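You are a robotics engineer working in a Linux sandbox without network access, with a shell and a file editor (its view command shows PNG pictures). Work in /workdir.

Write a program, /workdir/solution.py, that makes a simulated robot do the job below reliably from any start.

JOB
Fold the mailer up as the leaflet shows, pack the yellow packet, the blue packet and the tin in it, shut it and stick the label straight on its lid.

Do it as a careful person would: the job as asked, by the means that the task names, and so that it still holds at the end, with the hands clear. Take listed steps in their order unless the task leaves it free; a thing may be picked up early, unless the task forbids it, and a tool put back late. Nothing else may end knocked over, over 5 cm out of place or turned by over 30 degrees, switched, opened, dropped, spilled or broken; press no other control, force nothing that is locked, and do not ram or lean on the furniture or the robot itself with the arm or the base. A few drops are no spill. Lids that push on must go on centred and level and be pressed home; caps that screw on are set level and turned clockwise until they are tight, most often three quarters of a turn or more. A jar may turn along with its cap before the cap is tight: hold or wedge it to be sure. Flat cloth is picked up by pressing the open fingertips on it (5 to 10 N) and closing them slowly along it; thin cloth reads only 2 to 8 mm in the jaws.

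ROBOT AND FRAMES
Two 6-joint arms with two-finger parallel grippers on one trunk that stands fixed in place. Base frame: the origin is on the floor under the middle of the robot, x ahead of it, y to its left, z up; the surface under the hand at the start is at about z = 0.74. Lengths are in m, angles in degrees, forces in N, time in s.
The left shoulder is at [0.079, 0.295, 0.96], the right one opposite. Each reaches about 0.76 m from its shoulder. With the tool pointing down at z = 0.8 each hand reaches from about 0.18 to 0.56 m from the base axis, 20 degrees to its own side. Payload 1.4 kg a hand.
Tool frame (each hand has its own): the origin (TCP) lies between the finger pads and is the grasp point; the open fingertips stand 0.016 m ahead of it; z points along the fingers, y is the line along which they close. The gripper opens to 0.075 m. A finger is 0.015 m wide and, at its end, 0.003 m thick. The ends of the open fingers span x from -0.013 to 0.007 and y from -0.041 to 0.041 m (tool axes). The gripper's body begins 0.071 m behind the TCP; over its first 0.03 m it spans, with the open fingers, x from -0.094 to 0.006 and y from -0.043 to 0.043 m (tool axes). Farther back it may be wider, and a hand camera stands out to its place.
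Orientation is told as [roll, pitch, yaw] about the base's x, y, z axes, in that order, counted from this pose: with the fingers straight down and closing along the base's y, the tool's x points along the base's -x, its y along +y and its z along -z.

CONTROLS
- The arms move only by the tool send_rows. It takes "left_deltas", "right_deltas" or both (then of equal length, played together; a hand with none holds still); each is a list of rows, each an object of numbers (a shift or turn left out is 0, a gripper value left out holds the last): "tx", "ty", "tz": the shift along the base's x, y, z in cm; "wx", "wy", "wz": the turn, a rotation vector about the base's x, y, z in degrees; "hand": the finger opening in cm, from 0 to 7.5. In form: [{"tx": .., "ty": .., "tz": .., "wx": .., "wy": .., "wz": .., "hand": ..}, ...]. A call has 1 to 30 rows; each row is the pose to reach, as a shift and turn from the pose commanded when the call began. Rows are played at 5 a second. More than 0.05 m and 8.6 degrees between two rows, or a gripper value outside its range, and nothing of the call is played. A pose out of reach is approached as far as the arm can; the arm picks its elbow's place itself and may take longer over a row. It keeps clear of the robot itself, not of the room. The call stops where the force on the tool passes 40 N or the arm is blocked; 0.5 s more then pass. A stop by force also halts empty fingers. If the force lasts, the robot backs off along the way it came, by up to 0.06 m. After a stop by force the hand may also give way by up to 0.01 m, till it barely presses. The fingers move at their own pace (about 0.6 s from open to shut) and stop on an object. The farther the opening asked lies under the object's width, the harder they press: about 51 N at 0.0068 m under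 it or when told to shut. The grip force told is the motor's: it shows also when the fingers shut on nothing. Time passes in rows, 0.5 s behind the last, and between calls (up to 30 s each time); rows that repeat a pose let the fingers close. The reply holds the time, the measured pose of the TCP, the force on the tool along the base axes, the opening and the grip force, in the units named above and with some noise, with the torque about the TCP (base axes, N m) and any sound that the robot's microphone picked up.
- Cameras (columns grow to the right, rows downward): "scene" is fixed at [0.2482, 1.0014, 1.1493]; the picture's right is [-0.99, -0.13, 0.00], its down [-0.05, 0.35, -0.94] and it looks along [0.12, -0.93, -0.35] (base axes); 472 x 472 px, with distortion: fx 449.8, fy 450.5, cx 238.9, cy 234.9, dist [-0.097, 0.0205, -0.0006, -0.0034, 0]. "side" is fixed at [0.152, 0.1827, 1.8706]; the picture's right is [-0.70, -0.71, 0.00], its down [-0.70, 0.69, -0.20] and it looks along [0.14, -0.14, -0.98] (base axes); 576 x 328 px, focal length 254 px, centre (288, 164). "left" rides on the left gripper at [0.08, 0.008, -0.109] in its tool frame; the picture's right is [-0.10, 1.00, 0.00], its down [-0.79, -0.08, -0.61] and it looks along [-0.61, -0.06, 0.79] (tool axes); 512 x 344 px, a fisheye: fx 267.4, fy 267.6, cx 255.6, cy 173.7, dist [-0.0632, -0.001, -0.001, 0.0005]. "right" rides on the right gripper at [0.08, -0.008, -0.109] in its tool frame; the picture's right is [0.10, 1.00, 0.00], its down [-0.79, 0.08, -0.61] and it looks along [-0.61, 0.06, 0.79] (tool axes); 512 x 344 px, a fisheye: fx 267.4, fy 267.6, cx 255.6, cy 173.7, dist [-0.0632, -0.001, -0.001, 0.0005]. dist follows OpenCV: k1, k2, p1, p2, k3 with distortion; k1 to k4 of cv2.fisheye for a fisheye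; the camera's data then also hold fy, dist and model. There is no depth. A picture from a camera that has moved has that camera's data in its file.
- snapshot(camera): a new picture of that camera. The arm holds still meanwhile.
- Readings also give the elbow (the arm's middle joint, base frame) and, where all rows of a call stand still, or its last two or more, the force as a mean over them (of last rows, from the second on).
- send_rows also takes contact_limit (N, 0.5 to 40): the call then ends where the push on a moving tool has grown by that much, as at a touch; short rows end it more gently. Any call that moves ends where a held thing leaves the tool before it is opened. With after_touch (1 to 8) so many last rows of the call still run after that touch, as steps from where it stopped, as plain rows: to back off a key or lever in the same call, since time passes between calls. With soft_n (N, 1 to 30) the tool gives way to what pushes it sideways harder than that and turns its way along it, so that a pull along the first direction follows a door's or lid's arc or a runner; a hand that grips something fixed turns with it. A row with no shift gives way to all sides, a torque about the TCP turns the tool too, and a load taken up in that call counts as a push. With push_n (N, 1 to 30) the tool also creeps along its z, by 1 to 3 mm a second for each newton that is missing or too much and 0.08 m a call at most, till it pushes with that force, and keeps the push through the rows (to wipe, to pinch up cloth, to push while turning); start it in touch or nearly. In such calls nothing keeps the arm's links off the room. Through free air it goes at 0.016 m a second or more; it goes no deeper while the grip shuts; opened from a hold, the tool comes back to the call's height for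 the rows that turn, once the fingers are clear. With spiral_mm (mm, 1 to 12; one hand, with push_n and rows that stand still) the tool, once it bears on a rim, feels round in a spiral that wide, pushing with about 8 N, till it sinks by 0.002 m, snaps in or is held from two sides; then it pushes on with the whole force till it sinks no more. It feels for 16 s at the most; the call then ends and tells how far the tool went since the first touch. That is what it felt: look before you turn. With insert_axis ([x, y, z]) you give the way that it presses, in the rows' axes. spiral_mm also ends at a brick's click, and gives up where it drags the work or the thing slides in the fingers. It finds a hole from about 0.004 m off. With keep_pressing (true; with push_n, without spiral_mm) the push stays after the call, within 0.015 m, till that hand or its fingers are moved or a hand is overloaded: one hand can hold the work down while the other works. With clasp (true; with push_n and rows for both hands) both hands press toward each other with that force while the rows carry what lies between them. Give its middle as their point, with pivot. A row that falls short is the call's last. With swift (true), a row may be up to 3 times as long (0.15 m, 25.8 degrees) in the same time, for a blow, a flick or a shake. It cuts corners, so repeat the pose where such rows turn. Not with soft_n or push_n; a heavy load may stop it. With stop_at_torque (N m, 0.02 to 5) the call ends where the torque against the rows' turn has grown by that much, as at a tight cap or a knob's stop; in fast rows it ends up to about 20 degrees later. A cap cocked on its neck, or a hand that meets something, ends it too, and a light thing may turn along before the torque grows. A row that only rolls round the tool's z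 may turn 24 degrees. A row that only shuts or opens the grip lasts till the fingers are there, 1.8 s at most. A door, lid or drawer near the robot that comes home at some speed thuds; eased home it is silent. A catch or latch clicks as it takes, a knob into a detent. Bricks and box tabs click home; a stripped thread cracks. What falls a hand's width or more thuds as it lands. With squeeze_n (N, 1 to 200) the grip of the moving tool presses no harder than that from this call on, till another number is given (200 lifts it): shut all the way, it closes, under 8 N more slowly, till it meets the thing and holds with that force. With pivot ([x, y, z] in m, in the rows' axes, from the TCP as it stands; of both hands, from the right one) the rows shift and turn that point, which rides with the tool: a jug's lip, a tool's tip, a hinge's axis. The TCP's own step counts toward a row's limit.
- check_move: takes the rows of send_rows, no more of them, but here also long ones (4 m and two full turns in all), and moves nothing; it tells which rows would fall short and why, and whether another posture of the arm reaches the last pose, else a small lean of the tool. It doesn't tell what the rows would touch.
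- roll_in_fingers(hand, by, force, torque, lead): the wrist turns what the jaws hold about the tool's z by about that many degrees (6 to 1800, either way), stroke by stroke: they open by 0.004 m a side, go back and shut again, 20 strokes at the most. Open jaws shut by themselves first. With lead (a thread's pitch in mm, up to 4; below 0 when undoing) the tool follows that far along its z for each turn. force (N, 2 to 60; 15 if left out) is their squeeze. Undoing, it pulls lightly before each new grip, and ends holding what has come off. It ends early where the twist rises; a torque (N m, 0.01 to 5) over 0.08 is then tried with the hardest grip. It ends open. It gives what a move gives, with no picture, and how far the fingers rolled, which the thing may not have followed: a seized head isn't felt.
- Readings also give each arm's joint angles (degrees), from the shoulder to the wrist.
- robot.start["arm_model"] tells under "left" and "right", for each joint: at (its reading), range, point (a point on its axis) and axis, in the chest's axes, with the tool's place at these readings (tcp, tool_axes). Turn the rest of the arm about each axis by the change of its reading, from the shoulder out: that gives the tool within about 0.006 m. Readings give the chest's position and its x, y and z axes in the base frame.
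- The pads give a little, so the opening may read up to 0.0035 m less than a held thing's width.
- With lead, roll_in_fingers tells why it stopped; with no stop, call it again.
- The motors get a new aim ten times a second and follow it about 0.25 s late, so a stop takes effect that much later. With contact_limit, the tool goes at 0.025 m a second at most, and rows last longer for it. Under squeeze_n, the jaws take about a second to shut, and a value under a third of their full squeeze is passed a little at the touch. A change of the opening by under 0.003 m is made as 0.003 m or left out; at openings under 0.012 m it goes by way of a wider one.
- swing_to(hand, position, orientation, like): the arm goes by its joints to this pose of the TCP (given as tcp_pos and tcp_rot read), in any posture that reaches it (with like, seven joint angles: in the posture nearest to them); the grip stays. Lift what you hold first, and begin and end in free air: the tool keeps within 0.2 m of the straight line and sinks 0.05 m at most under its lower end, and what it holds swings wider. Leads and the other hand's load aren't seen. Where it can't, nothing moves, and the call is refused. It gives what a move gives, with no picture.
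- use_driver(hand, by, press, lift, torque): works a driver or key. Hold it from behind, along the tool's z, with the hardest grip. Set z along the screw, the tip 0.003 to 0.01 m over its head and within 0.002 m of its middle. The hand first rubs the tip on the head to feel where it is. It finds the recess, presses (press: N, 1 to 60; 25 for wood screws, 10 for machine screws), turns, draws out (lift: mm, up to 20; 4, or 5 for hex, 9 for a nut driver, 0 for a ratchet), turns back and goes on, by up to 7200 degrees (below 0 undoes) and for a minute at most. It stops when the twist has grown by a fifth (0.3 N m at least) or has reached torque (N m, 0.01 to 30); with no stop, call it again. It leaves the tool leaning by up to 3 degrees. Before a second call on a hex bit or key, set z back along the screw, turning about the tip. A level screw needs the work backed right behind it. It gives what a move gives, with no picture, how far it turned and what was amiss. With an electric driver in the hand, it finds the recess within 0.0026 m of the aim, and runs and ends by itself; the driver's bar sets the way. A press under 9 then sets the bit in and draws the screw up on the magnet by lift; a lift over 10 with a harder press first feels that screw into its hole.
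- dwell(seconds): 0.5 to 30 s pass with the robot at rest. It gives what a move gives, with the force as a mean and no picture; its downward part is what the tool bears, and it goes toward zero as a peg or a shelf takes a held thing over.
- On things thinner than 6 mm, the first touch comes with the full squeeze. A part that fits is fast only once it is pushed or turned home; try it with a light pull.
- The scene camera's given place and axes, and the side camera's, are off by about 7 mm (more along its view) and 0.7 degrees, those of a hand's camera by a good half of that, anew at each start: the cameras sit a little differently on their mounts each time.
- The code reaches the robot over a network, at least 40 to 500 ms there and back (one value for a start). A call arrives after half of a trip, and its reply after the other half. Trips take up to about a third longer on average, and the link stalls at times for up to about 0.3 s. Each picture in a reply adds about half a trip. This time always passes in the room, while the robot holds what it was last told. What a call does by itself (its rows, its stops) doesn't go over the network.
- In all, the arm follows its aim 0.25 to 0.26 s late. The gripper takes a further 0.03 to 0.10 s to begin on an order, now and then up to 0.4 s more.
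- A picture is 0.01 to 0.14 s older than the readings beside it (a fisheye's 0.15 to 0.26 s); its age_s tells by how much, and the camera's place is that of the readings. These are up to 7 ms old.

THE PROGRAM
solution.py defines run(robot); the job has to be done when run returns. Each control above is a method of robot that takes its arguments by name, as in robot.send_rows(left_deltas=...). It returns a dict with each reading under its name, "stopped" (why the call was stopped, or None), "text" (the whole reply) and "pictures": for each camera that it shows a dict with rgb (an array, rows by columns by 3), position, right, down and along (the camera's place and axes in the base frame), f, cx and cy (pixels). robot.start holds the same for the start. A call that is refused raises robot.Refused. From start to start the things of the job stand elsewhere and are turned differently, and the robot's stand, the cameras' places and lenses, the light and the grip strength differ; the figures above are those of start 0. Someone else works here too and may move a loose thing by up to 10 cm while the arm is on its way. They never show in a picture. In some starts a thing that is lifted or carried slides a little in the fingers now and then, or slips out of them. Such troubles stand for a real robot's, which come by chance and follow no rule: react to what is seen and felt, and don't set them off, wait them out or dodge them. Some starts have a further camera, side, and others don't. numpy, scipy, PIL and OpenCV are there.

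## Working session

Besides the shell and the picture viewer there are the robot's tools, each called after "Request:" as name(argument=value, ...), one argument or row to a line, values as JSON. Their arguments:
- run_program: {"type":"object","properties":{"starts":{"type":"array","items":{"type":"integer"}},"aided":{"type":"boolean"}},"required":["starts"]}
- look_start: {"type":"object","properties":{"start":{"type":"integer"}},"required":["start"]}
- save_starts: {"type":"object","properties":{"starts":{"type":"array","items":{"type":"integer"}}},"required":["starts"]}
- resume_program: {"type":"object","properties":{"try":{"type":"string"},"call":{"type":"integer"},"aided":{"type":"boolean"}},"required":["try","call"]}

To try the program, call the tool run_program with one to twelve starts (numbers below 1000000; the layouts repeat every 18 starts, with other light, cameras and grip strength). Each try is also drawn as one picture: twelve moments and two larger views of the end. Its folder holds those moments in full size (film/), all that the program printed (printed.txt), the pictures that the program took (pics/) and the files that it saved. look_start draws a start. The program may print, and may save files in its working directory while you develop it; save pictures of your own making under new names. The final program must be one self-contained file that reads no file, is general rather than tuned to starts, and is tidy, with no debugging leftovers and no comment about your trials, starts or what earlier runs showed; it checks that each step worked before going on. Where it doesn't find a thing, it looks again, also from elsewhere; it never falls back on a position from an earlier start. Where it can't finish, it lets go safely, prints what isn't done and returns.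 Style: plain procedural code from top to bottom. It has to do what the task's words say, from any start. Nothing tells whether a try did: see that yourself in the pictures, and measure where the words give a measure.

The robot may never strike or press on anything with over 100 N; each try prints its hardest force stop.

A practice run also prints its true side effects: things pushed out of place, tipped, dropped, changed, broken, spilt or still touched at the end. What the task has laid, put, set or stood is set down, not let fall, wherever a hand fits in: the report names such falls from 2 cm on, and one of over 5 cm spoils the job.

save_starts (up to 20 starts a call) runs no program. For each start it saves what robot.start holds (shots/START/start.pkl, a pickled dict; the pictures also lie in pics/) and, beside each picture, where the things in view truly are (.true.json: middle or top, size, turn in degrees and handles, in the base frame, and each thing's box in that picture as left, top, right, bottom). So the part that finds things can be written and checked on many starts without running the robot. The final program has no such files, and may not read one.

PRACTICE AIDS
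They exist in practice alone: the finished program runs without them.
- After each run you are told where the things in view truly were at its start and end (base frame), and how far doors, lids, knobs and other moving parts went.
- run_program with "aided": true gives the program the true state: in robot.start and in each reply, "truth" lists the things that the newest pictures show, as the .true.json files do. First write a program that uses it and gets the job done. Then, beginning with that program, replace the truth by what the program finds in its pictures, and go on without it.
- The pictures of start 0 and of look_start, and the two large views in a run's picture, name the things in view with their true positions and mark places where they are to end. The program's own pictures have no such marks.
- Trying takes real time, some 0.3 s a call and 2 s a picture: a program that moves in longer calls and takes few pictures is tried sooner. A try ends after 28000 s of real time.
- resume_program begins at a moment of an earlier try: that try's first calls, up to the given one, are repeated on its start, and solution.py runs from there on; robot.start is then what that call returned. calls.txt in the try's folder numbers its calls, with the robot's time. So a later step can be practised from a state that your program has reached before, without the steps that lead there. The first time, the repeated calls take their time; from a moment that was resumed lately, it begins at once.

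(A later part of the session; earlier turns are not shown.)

```bash
cd /workdir && wc -l src/*.py && cat src/d_fold.py
```

```text
   442 src/a_base.py
   236 src/b_blank.py
    44 src/c_model.py
   316 src/c_see.py
   343 src/c_table.py
   453 src/d_fold.py
   122 src/dbg.py
   270 src/e_lid.py
   161 src/f_label.py
    44 src/g_run.py
  2431 total


# ---------------------------------------------------------------- folding the walls

def on_panel(panel, x, y):
    """Where a point of the flat blank is now."""
    return apply(folded(S["angles"])[panel], (x / 1000, y / 1000, CARD / 2)) * 1000


def press(hand, x, y, R, load, z=4.0):
    """Set the shut fingertips down from above and press with the given force."""
    use_tip(hand)
    go(hand, at((x, y, z + 7), R), 0, step=0.02, rest=0)
    go(hand, [at((x, y, z), R), (at((x, y, z), R), pushing(*load))], step=0.003)


def let_up(hand, height, step=0.02):
    T = S["aim"][hand]
    go(hand, [T, shifted(T, UP * height / 1000)], step=step, rest=0)


def scoop(hand, x, y, heading, sg):
    """Get the rear finger under a flat edge: lift it by friction, then swing the fingertip's other corner under it."""
    corner = np.array([-7, -20 * sg, 16.0])
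    ahead = np.array([cosd(heading), sind(heading), 0])
    use_tip(hand, corner)

    def place(forward, z, yaw, tilt, swing, push=0, down=0):
        R = lean(heading + sg * yaw, tilt, 90 * sg) @ turn((0, 1, 0), -swing)
        return at(edge + ahead * forward + UP * z, R, corner), pushing(*(ahead * push - UP * down))

    for yaw, tilt, push in 2 * ((9, 16, 3.5), (6, 12, 4.2), (13, 20, 3.5), (9, 10, 3.2)):
        level, edge = (yaw, tilt, -5 - yaw * tilt / 57), np.array([x, y, 0.0])
        travel(hand, place(-9, 30, *level)[0], 40)
        locate()
        go(hand, place(-9, 8, *level), step=0.02, rest=0)
        go(hand, [place(-9, 0, *level), place(-9, 0, *level, down=1.5)], step=0.003)
        edge[2] = tip_place(hand)[2]
        go(hand, place(0, 0, *level, push, 1.5), step=0.003)
        sh(hand, "against")  #DBG
        edge += ahead * ((tip_place(hand) - edge) @ ahead)
        go(hand, [place(0, 0, *level, push), place(0, 12, *level, push)], step=0.006)
        go(hand, place(0, 12, yaw, tilt, 22, push), twist=4)
        sh(hand, "swung")  #DBG
        if (tip_place(hand) - edge) @ ahead < 5:
            under = [place(0, 12, 0, 30, 22, push), place(4, 12, 0, 50, 22, 2), place(18, 14, 0, 50, 20)]
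            go(hand, under, step=0.006, rest=0)
            return
        go(hand, place(-8, 24, yaw, tilt, 0), rest=0)
    raise Failed("no finger got under the card")


def arc(hinge, out, radius, angles, R, tip=TIP, push=0.0):
    """Waypoints that take a fingertip round a level hinge, pressing the way it goes."""
    hinge, out = np.array(hinge, float), np.array([*out, 0.0])
    return [(at(hinge + radius * (out * cosd(a) + UP * sind(a)), R, tip),
             pushing(*(push * (UP * cosd(a) - out * sind(a))))) for a in angles]


BASE_HOLD = lean(-70, 35, -90)


def raise_front():
    """Lift the front wall while the left hand holds the blank down; it springs back about half way."""
    x, hinge, out, hold = -28, (-28, -54, 1.4), (0, -1), BASE_HOLD
    travel("left", at((x, 150, 60), hold), 0, rest=0)
    press("left", x, 150, hold, (0, -1, -11))
    scoop("right", x, -126, 90, 1)
    R, pad = lean(90, 55, 90), (0, -20, 16)
    use_tip("right", pad)
    go("right", at((x, -105, 10), R, pad), step=0.006)
    let_up("left", 30)
    go("left", at((x, 5, 32), hold), rest=0)
    go("left", at((x, 5, 14), hold), step=0.008, rest=0)
    move({"left": [at((x, 5, 4), hold), (at((x, 5, 4), hold), pushing(0, -1.5, -12))],
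          "right": [(at((x, -105, 10), R, pad), pushing(0, 0.5, 2))]}, step=0.003, rest=0)
    sh("right", "held")  #DBG
    go("right", arc(hinge, out, 52, range(30, 91, 15), R, pad, 3), step=0.012)
    sh("right", "up")  #DBG
    go("right", arc(hinge, out, 52, [70, 50, 35], R, pad), step=0.02, rest=0)
    draw_back("right", 45)
    let_up("left", 12)
    expect({"front": 38})
    return S["angles"]["front"] > 22


def pin_front():
    """Fold the front wall far over, and keep it there with the right hand."""
    x, hinge, out, R = -10, (-10, -54, 1.4), (0, -1), lean(90, 55, 90)
    press("left", -28, 42, BASE_HOLD, (0, -1, -10))
    use_tip("right")
    go("right", [at((x, -130, 24), R), at((x, -106, 20), R)], 0, step=0.015, rest=0)
    R = lean(90, 48, 90)
    path = arc(hinge, out, 52, [30, 50], R) + arc(hinge, out, 52, range(70, 151, 20), R, push=2.5)
    go("right", path, step=0.015, rest=0)
    go("right", (S["aim"]["right"], pushing(0, 1.5, -6.5)))
    sh("right", "over")  #DBG
    let_up("left", 90)
    sh("right", "done")  #DBG
    S["angles"].update({"left front ear": -10, "right front ear": -10})
    expect({"front": 141})
    if S["angles"]["front"] > 120:
        return True
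    go("right", [at((x, -10, 100), R), at((x, -140, 100), R)], step=0.02)
    return False


def raise_back():
    """Lift the back wall by the far end of the lid."""
    x, hinge, out = 0, (0, 54, 1.4), (0, 1)
    travel("left", at((x, 304, 90), lean(-90, 20, -90)), 40, rest=0)
    scoop("left", x, 297.5, -90, -1)
    R, pad = lean(-77, 52, -90), (0, 20, 16)
    use_tip("left", pad)
    go("left", arc(hinge, out, 220, range(12, 113, 10), R, pad, 0.7), step=0.03)
    sh("left", "up")  #DBG
    go("left", arc(hinge, out, 220, [97, 82, 67], R, pad) + arc(hinge, out, 275, [60], R, pad))
    sh("left", "off")  #DBG
    expect({"back": 45})
    return S["angles"]["back"] > 28


# The back wall's angle and the push on it; the right fingertip's Y, Z and tilt once it moves, and its push.
OVERFOLD = ((55, 0, 0, 0, 0, 0), (75, 1, 0, 0, 0, 0), (95, 2.5, 0, 0, 0, 0), (110, 2.5, -13, 28, 58, (2, -4)),
            (125, 2.5, -16, 27, 62, (2, -3)), (132, 2.5, -45, 27, 62, (1.5, -1)), (140, 3, -58, 22, 64, (0.5, 0)),
            (146, 8, -63, 20, 64, (0, 0)))


def overfold_back():
    """Fold the back wall far over while the right hand makes way, then let both walls spring up."""
    x, hinge, out, R = 0, (0, 54, 1.4), (0, 1), lean(-80, 60, -90)
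    use_tip("left")
    go("left", [at((x, 265, 180), lean(-80, 46, -90)), at((x, 232, 70), R), at((x, 170, 28), R)], 0, rest=0)
    go("left", at((x, 105, 26), R), step=0.02)
    sh("left", "behind")  #DBG
    pin = [(S["aim"]["right"], S["push"]["right"])]
    for a, push, y, z, tilt, load in OVERFOLD:
        T = arc(hinge, out, 55, [a], lean(-80, np.interp(a, [50, 110], [60, 42]), -90))[0][0]
        dip = np.interp(a, [55, 140, 146], [-20, 68, 85])
        pin = [(at((-10, y, z), lean(90, tilt, 90)), pushing(0, *load))] if tilt else pin
        move({"left": [(T, pushing(0, -push * cosd(dip), -push * sind(dip)))], "right": pin}, step=0.012)
    sh("left", "over")  #DBG
    S["reply"] = S["robot"].dwell(seconds=10)
    sh("left", "over")  #DBG
    R = lean(-80, 45, -90)
    go("left", arc(hinge, out, 58, [140, 120, 100, 80, 60], R), step=0.015, rest=0)
    draw_back("left", 60)
    draw_back("right", 40)
    sh("left", "done")  #DBG
    S["angles"].update({"left front ear": 0, "right front ear": 0})
    expect({"front": 85, "back": 80})
    if min(S["angles"]["front"], S["angles"]["back"]) < 60:
        raise Failed("the front and back walls do not stay up")


def fold_long_walls():
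    """Both walls are bent well past square, since a crease springs back."""
    repeat(raise_front, "the front wall could not be raised")
    repeat(pin_front, "the front wall could not be folded over")
    checkpoint("front")  #DBG
    repeat(raise_back, "the back wall could not be raised")
    overfold_back()


def holds_card(hand):
    return 1.2 < width(hand) < 4.5


def hold_front(hand):
    """Take the front wall by its faces, leaning away from the other side."""
    x, tilt = (-42, 28) if hand == "left" else (34, 45)
    use_tip(hand)
    for _ in range(3):
        grasp = at((x, on_panel("front", 0, -106)[1], 52), lean(90 + 90 * SIDE[hand], tilt), (0, 0, 0))
        above = shifted(backed(grasp, 20), UP * 0.06)
        travel(hand, above, 45, rest=0)
        go(hand, grasp, step=0.02)
        go(hand, grasp, 0, squeeze_n=200)
        sh(hand, "grasp")  #DBG
        if holds_card(hand):
            S["aim"][hand] = true_pose(hand)
            return
        go(hand, [(grasp, np.zeros(3), 45), above])
        find_mailer("front")
    raise Failed("the front wall could not be grasped")


def hold_lid(hand):
    """Take the lid by its upper corner and stand the back wall upright."""
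    sg = SIDE[hand]

    def grasp(y, angle, back=0):
        R = turn((1, 0, 0), angle - 90) @ (lean(0, 30, 180) if hand == "left" else lean(180, 48))
        return at(np.array([62 * sg, y, 158]) - R[:, 2] * back, R)

    use_tip(hand)
    for _ in range(3):
        y = on_panel("lid", 0, 215)[1]
        travel(hand, grasp(y, 90, 80), OPEN, rest=0)
        go(hand, grasp(y, 88), step=0.02)
        go(hand, [(grasp(y, 88), np.zeros(3), 0)], squeeze_n=200)
        sh(hand, "lid")  #DBG
        if holds_card(hand):
            go(hand, [(grasp(y, 88), -7 * UP), (grasp(55, 91), -7 * UP)], step=0.01)
            expect({"back": 90, "lid": 0})
            return stand_back_wall(hand)
        let_go(hand, OPEN, 80)
        find_mailer("back", "lid")
    raise Failed("the lid could not be grasped")


def shift_lid(holder, back):
    """Lead the held lid so many mm backward."""
    hold = S["aim"][holder]
    go(holder, [(hold, -7 * UP), (shifted(hold, pushing(0, back / 1000, 0)), -7 * UP)], step=0.01)
    locate()


def stand_back_wall(holder):
    """The hand that holds the lid keeps the back wall upright wherever the mailer has slid."""
    for _ in range(3):
        lean_back = tip_place(holder)[1] - 55
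        print("#DBG lean", lean_back)
        if abs(lean_back) < 3.5:
            return
        shift_lid(holder, -lean_back)


def hold_side(hand):
    """Take a finished side wall between the jaws and weigh the mailer down."""
    T = at((87.5 * SIDE[hand], 5, 45), astride(hand, 0, 35))
    go(hand, T, 30)
    go(hand, T, 0)
    go(hand, (T, -4 * UP))
    sh(hand, "side")  #DBG
    if not 6.5 < width(hand) < 11:
        raise Failed(f"the {hand} wall is not as it should be")


def let_go(hand, opening, distance):
    go(hand, S["aim"][hand], opening)
    draw_back(hand, distance)


def carry(hand, places, load=2):
    """Lead the held mailer through the given poses."""
    grasp = inv(S["box"]) @ S["aim"][hand]
    path, before = [], S["box"]
    for place in places:
        shares = np.linspace(0, 1, int(gap(before, place)[1] / 15) + 2)[1:]
        path += [(between(before, place, s) @ grasp, -load * UP) for s in shares]
        before = place
    S["box"] = before
    go(hand, path, step=0.02, twist=5)


# For an ear at -20, 50, 100 and 150 degrees: the tool's heading, tilt and roll, and the fingertip's height.
EAR_PUSH = {-1: ((-34, -26, -20, -10), (38, 47, 53, 54), (85, 92, 104, 110), (22, 28, 32, 34)),
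            1: ((-6, -50, -56, -66), (65, 64, 55, 56), (82, 82, 45, 10), (40, 45, 49, 49))}


def fold_ear(hand, end):
    """Turn an ear in, and on against its wall, so that it springs back no farther than square."""
    sg = SIDE[hand]
    use_tip(hand)

    def place(angle, push=0):
        heading, tilt, roll, z = (np.interp(angle, (-20, 50, 100, 150), row) for row in EAR_PUSH[end])
        along = np.array([sg * cosd(angle), -end * sind(angle), 0])
        across = np.array([sg * sind(angle), end * cosd(angle), 0])
        point = np.array([87.3 * sg, 54 * end, z]) + 35 * along + 5 * across
        return at(point, lean(90 + sg * (90 + heading), tilt, roll * sg)), pushing(*(-push * across))

    start = place(-28)[0]
    travel(hand, shifted(start, pushing(0.055 * sg, 0, 0.04)), 0, rest=0)
    go(hand, [shifted(start, pushing(0.03 * sg, 0, 0)), start], step=0.02, rest=0)
    grasp = inv(true_pose(OTHER[hand])) @ S["box"]
    for angles, push, rest in (((0, 25, 50, 75), 1.5, 2), ((100, 130), 1.5, 2), ((150,), 1.5, 2), ((157,), 2, 12)):
        go(hand, [place(a, push) for a in angles], step=0.012, rest=rest)
        S["box"] = on_table(*flat(true_pose(OTHER[hand]) @ grasp)) if end < 0 else S["box"]
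        sh(hand, "ear")  #DBG
    folded_in = is_resisted(hand)
    go(hand, [place(a) for a in (130, 100, 75)], step=0.012, rest=0)
    go(hand, shifted(place(75)[0], pushing(0.07 * sg, 0, 0.015)), rest=0)
    sh(hand, "ears")  #DBG
    S["angles"][f"{hand} {'front' if end < 0 else 'back'} ear"] = 92
    return folded_in


PALM = (6, 0, -66)


def astride(hand, tilt, back=0):
    """The jaws across the hand's own side wall, tilted toward the mailer's middle and toward its back."""
    return turn((1, 0, 0), back) @ lean(90 + 90 * SIDE[hand], tilt, 90 * SIDE[hand])


def seat_tabs(hand):
    """Pinch the inner wall's foot over its slots, then press the wall home with the palm while the jaws let go."""
    sg, clicks = SIDE[hand], S["clicks"]
    use_tip(hand, PALM)
    for tilt, squeeze, needed in ((0, 5, 2), (3, 8, 2), (0, 12, 1), (3, 4, 1), (6, 8, 1)):
        R = turn((0, 1, 0), -tilt * sg) @ astride(hand, 0, 40)
        above = at((87.5 * sg, -40, 86), R, PALM)
        go(hand, above, 30, step=0.012, squeeze_n=200)
        go(hand, (above, -2 * UP), 0, rest=6)
        s2(hand, "pinched")  #DBG
        locate()
        T = at((tip_place(hand)[0], -39, 79), R, PALM)
        go(hand, T, squeeze_n=squeeze, step=0.003)
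        s2(hand, "eased")  #DBG
        for load, opening in ((10, 0), (18, 0), (18, 20), (23, 20)):
            go(hand, (T, pushing(-0.16 * load * sg, 0.08 * load, -load)), opening, rest=4)
            s2(hand, "press %d" % load)  #DBG
        go(hand, T, 24, squeeze_n=200)
        s2(hand, "off")  #DBG
        if S["clicks"] >= clicks + needed:
            S["angles"].update(front=88, back=89)
            return use_tip(hand)
    raise Failed(f"the {hand} wall's tabs did not go home")


def keep_lid(holder):
    """Take the lid again if it has got away."""
    if not holds_card(holder):
        let_go(holder, OPEN, 70)
        stand_by(holder)
        find_mailer("back", "lid")
        hold_lid(holder)


def lift_flap(hand):
    """Tip the mailer with the other hand, so that this one's fingertips get under the side flap."""
    keep_lid(OTHER[hand])
    sg, holder, level, R, y = SIDE[hand], OTHER[hand], S["box"], astride(hand, 50), -24
    edge, angle = (137.5, 15) if hand == "right" else (90.7, 18)
    pivot = pose(p=(-edge * sg / 1000, 0, 0))
    use_tip(hand)
    travel(hand, at((sg * 260, y, 85), R), 0, rest=0)
    carry(holder, [level @ pivot @ pose(turn((0, 1, 0), -angle * sg)) @ inv(pivot)], 4)
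    sh(holder, "tilted")  #DBG
    tilted, S["box"] = S["box"], level
    go(hand, [at((sg * 240, y, 66), R), at((sg * 205, y, 66), R)], step=0.02)
    S["box"] = tilted
    carry(holder, [level], 7)
    sh(hand, "under")  #DBG
    expect({f"{hand} outer": 27})
    return S["angles"][f"{hand} outer"] > 9


def raise_flap(hand):
    """Stand the side flap up. Its edge passes close by the lid's wing, so the lid is drawn back if the two meet."""
    hinge, out, R = (SIDE[hand] * 90.7, -24, 1.4), (SIDE[hand], 0), astride(hand, 50)
    go(hand, arc(hinge, out, 126, [35, 50, 65], R, push=1) + arc(hinge, out, 124, [80], astride(hand, 45, 10), push=1),
       step=0.02)
    sh(hand, "rising")  #DBG
    if gap(S["aim"][hand], true_pose(hand))[0] > 0.014:
        go(hand, arc(hinge, out, 126, [65, 50, 35], R), step=0.02)
        locate()
        shift_lid(OTHER[hand], 6)
        return False
    go(hand, arc(hinge, out, 124, [94], astride(hand, 45, 10), push=1), step=0.02)
    sh(hand, "raised")  #DBG
    return True


# Angle turned, the tool's tilt to the middle and to the back, its opening, and the fingertip's radius and Y.
ROLL = ((12, 42, 12, 75, 55, -24), (35, 32, 15, 75, 57, -24), (60, 22, 18, 75, 57, -24), (90, 8, 22, 75, 56, -22),
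        (115, 2, 28, 68, 54, -13), (140, 0, 35, 48, 52, 0), (160, 0, 40, 30, 50, 12))


def roll_wall(hand):
    """Roll the upright side flap's end over the ears with the inner finger."""
    sg = SIDE[hand]
    for angle, tilt, back, opening, radius, y in ROLL:
        point = (sg * (86 - radius * sind(angle) - 3 * (angle > 100)), y, 77 + radius * cosd(angle))
        T, angle = at(point, astride(hand, tilt, back), (0, sg * opening / 2, 16)), min(angle, 90)
        go(hand, (T, pushing(-2 * sg * cosd(angle), 0, -2 * sind(angle)), opening), step=0.012, twist=5, rest=0)
    sh(hand, "rolled")  #DBG
    S["angles"].update({f"{hand} {name}": 90 for name in ("outer", "top", "inner", "front ear", "back ear")})
    locate()


def bring(hand, places):
    """Lead the mailer by its front wall through these places, turning it clockwise; the hand keeps its hold."""
    hold_front(hand)
    carry(hand, [on_table(*place) for place in places[:-1] if place[2] < flat(S["box"])[2]] + [on_table(*places[-1])])
    sh(hand, "carried")  #DBG
    if holds_card(hand):
        go(hand, (S["aim"][hand], -6 * UP))
        return True
    let_go(hand, 45, 70)
    find_mailer("front", "back")
    return False


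def face_robot():
    """Reach over the lid, take the mailer by its front wall and turn that wall toward the robot."""
    let_up("right", 80)
    travel("right", parked("right"))
    go("left", [at((10, 165, 300), lean(-45, 55, -35)), at((-30, -50, 320), lean(-45, 55, -40)),
                at((-50, -60, 150), lean(0, 28))])
    find_mailer("front", "back")
    x, y = S["work"]
    places = [(max(x, 0.39), y - 0.02, -22), (max(x, 0.405), y, -52), (0.41, 0.16, -82)]
    repeat(bring, "the mailer could not be turned round", "left", places)
    stand_by("right")


def stand_by(hand):
    """Beside the mailer, with the camera on it."""
    go(hand, at((-170, -20, 210), lean(10, 25, -40)) if hand == "left" else at((150, -30, 190), lean(170, 45)))


def fold_side(hand):
    """Ears in, outer wall up, inner wall over and home. The other hand begins at the front wall and ends clear."""
    holder = OTHER[hand]
    locate("front", "back")
    repeat(fold_ear, f"the {hand} front ear could not be folded", hand, -1)
    let_go(holder, 45, 70)
    stand_by(holder)
    find_mailer("front", "back")
    hold_lid(holder)
    repeat(fold_ear, f"the {hand} back ear could not be folded", hand, 1)
    locate()
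    checkpoint(hand[0] + "ears")  #DBG
    repeat(lift_flap, f"the {hand} side flap could not be lifted", hand)
    keep_lid(holder)
    stand_back_wall(holder)
    repeat(raise_flap, f"the {hand} side flap could not be raised", hand)
    roll_wall(hand)
    checkpoint(hand[0] + "rolled")  #DBG
    seat_tabs(hand)
    let_go(holder, 45, 70)
    stand_by(holder)


PACKING = (0.41, 0.085, -84)


def fold_sides():
    """Both side walls; the left hand ends holding its own."""
    fold_side("right")
    let_go("right", 30, 85)
    stand_by("right")
    find_mailer("lid")
    checkpoint("rside")  #DBG
    repeat(bring, "the mailer could not be moved over", "right", [(0.42, 0.116, -88)])
    fold_side("left")
    locate("lid")
    hold_side("left")
    carry("left", [on_table(*PACKING)])
    locate("lid")
```

```bash
cd /workdir && ls runs | tail -15 && ls runs/098_start270 && grep -n "t3\|top" runs/098_start270/log.txt | cut -c1-260 | tail -60
```

```text
094_start298
094_start299
095_start299
096_start299
097_start299
098_start270
098_start286
098_start299
098_start301
098_start305
098_start308
098_start309
098_start312
098_start314
098_start317
calls.txt
ck_calibrate.pkl
ck_clear_goods.pkl
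ck_face_robot.pkl
ck_fold_flaps.pkl
ck_fold_long_walls.pkl
ck_fold_sides.pkl
ck_front.pkl
ck_label_mailer.pkl
ck_lean.pkl
ck_lears.pkl
ck_lrolled.pkl
ck_pack.pkl
ck_pushed.pkl
ck_rears.pkl
ck_rrolled.pkl
ck_rside.pkl
ck_set_out.pkl
ck_shut.pkl
ck_turn_blank.pkl
film
film.png
loc01.pkl
loc02.pkl
loc03.pkl
loc04.pkl
loc05.pkl
loc06.pkl
loc07.pkl
loc08.pkl
loc09.pkl
loc10.pkl
loc11.pkl
loc12.pkl
loc13.pkl
loc14.pkl
loc15.pkl
loc16.pkl
loc17.pkl
loc18.pkl
loc19.pkl
loc20.pkl
loc21.pkl
loc22.pkl
loc23.pkl
loc24.pkl
loc25.pkl
loc26.pkl
loc27.pkl
loc28.pkl
loc29.pkl
loc30.pkl
loc31.pkl
loc32.pkl
loc33.pkl
loc34.pkl
loc35.pkl
loc36.pkl
loc37.pkl
loc38.pkl
loc39.pkl
loc40.pkl
loc41.pkl
loc42.pkl
loc43.pkl
loc44.pkl
loc45.pkl
loc46.pkl
log.txt
pics
printed.txt
solution.py
64:behind l t300 0,109,26 e 0,4,-0 F 1,1,-1 w0.0 fw=140 bw=46 lfe=-8 rfe=-8 |383 74 741 3 t0
65:over l t312 2,13,34 e 2,5,2 F 0,3,10 w0.0 bw=140 fw=85 lbe=-7 rbe=-7 |386 71 741 3 t0
66:over l t322 2,13,33 e 2,4,1 F 0,2,9 w0.0 bw=141 fw=84 lbe=-10 rbe=-10 |386 71 741 3 t0
67:done l t327 -10,127,92 e -3,2,-2 F -0,-1,-1 w0.0 fw=84 bw=81 |382 69 741 3 t0
68:LOC 8 t327 share 0.94 doubt 1.3 moved 2,-5,0 err -0.9,0.7,0.7 t0 front 81(2)/84 back 82(1)/81
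70:LOC 9 t340 share 0.96 doubt 1.4 moved -0,-4,-0 err -1.0,-3.3,0.4 t0 front 85(1)/84 back 81(1)/81
71:grasp l t345 -35,-56,36 e -0,3,-2 F -0,0,1 w2.3 bw=79 |383 64 741 3 t0
72:carried l t350 -35,-59,35 e -1,-3,-2 F 1,-2,5 w2.3 bw=77 |412 170 742 -80 t0
74:LOC 10 t355 share 0.92 doubt 1.2 moved -2,-8,0 err -1.7,-5.5,-0.1 t0 front 92(0)/90 back 76(1)/77
75:ear r t364 102,-27,28 e 0,-5,-2 F 3,-3,1 w0.0 rfe=68 bw=77 |412 171 741 -80 t0
76:ear r t366 68,-24,34 e -0,-0,1 F 2,-1,1 w0.0 rfe=132 bw=77 |412 171 741 -80 t0
77:ear r t367 59,-33,34 e -1,-1,-0 F 1,0,0 w0.0 rfe=154 bw=77 |412 171 741 -80 t0
78:ear r t371 56,-39,33 e -1,-4,-1 F -0,3,-0 w0.0 rfe=166 bw=77 |412 171 741 -80 t0
80:ears r t374 173,-21,47 e 2,1,2 F 0,1,-1 w0.0 rfe=93 bw=77 |412 171 741 -80 t0
81:LOC 11 t379 share 0.81 doubt 1.0 moved 2,5,-0 err 0.6,-0.4,-0.2 t0 front 84(1)/84 back 78(1)/77
82:lid l t392 -61,82,155 e 1,-6,-3 F -0,0,1 w2.3 lid=9 rfe=93 bw=77 |423 171 742 -80 t0
83:LOC 12 t394 share 0.88 doubt 1.1 moved 1,9,1 err -0.3,-2.5,0.3 t0 back 91(1)/nan lid 0(2)/0
85:LOC 13 t397 share 0.88 doubt 1.1 moved -0,0,0 err -0.4,-2.0,0.3 t0 
87:LOC 14 t399 share 0.85 doubt 1.1 moved -0,0,-0 err -0.4,-1.9,0.2 t0 
147:pinched t562 w8.7 90.3 69.4 110.7 X84.7 z3.0 F-2,-4,5 e-1,-3,-1 |443 120 -90 t3
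148:LOC 26 t562 share 0.70 doubt 1.1 moved 2,12,-1 err -0.8,-2.1,1.9 t3 
150:eased t565 w10.3 90.3 79.6 100.7 X84.7 z1.8 F-3,-7,8 e-1,-4,3 |452 120 -91 t3
151:press 10 t567 w9.9 90.3 79.6 100.6 X84.6 z1.8 F-2,-3,10 e-1,-3,-3 |452 121 -91 t3
152:press 18 t569 w9.9 90.3 79.8 100.4 X84.6 z1.8 F-1,-2,16 e0,-4,-4 |452 121 -91 t3
153:press 18 t571 w20.1 90.1 80.3 99.1 X83.5 z1.8 F-1,-2,16 e3,-4,-5 |452 122 -92 t3
154:press 23 t573 w20.1 89.9 80.3 99.1 X83.5 z1.8 F-1,-3,22 e3,-4,-5 |452 122 -92 t3
155:off t575 w23.9 89.7 80.5 98.8 X83.4 z1.8 F0,-1,1 e2,-1,-2 |452 122 -92 t3
```

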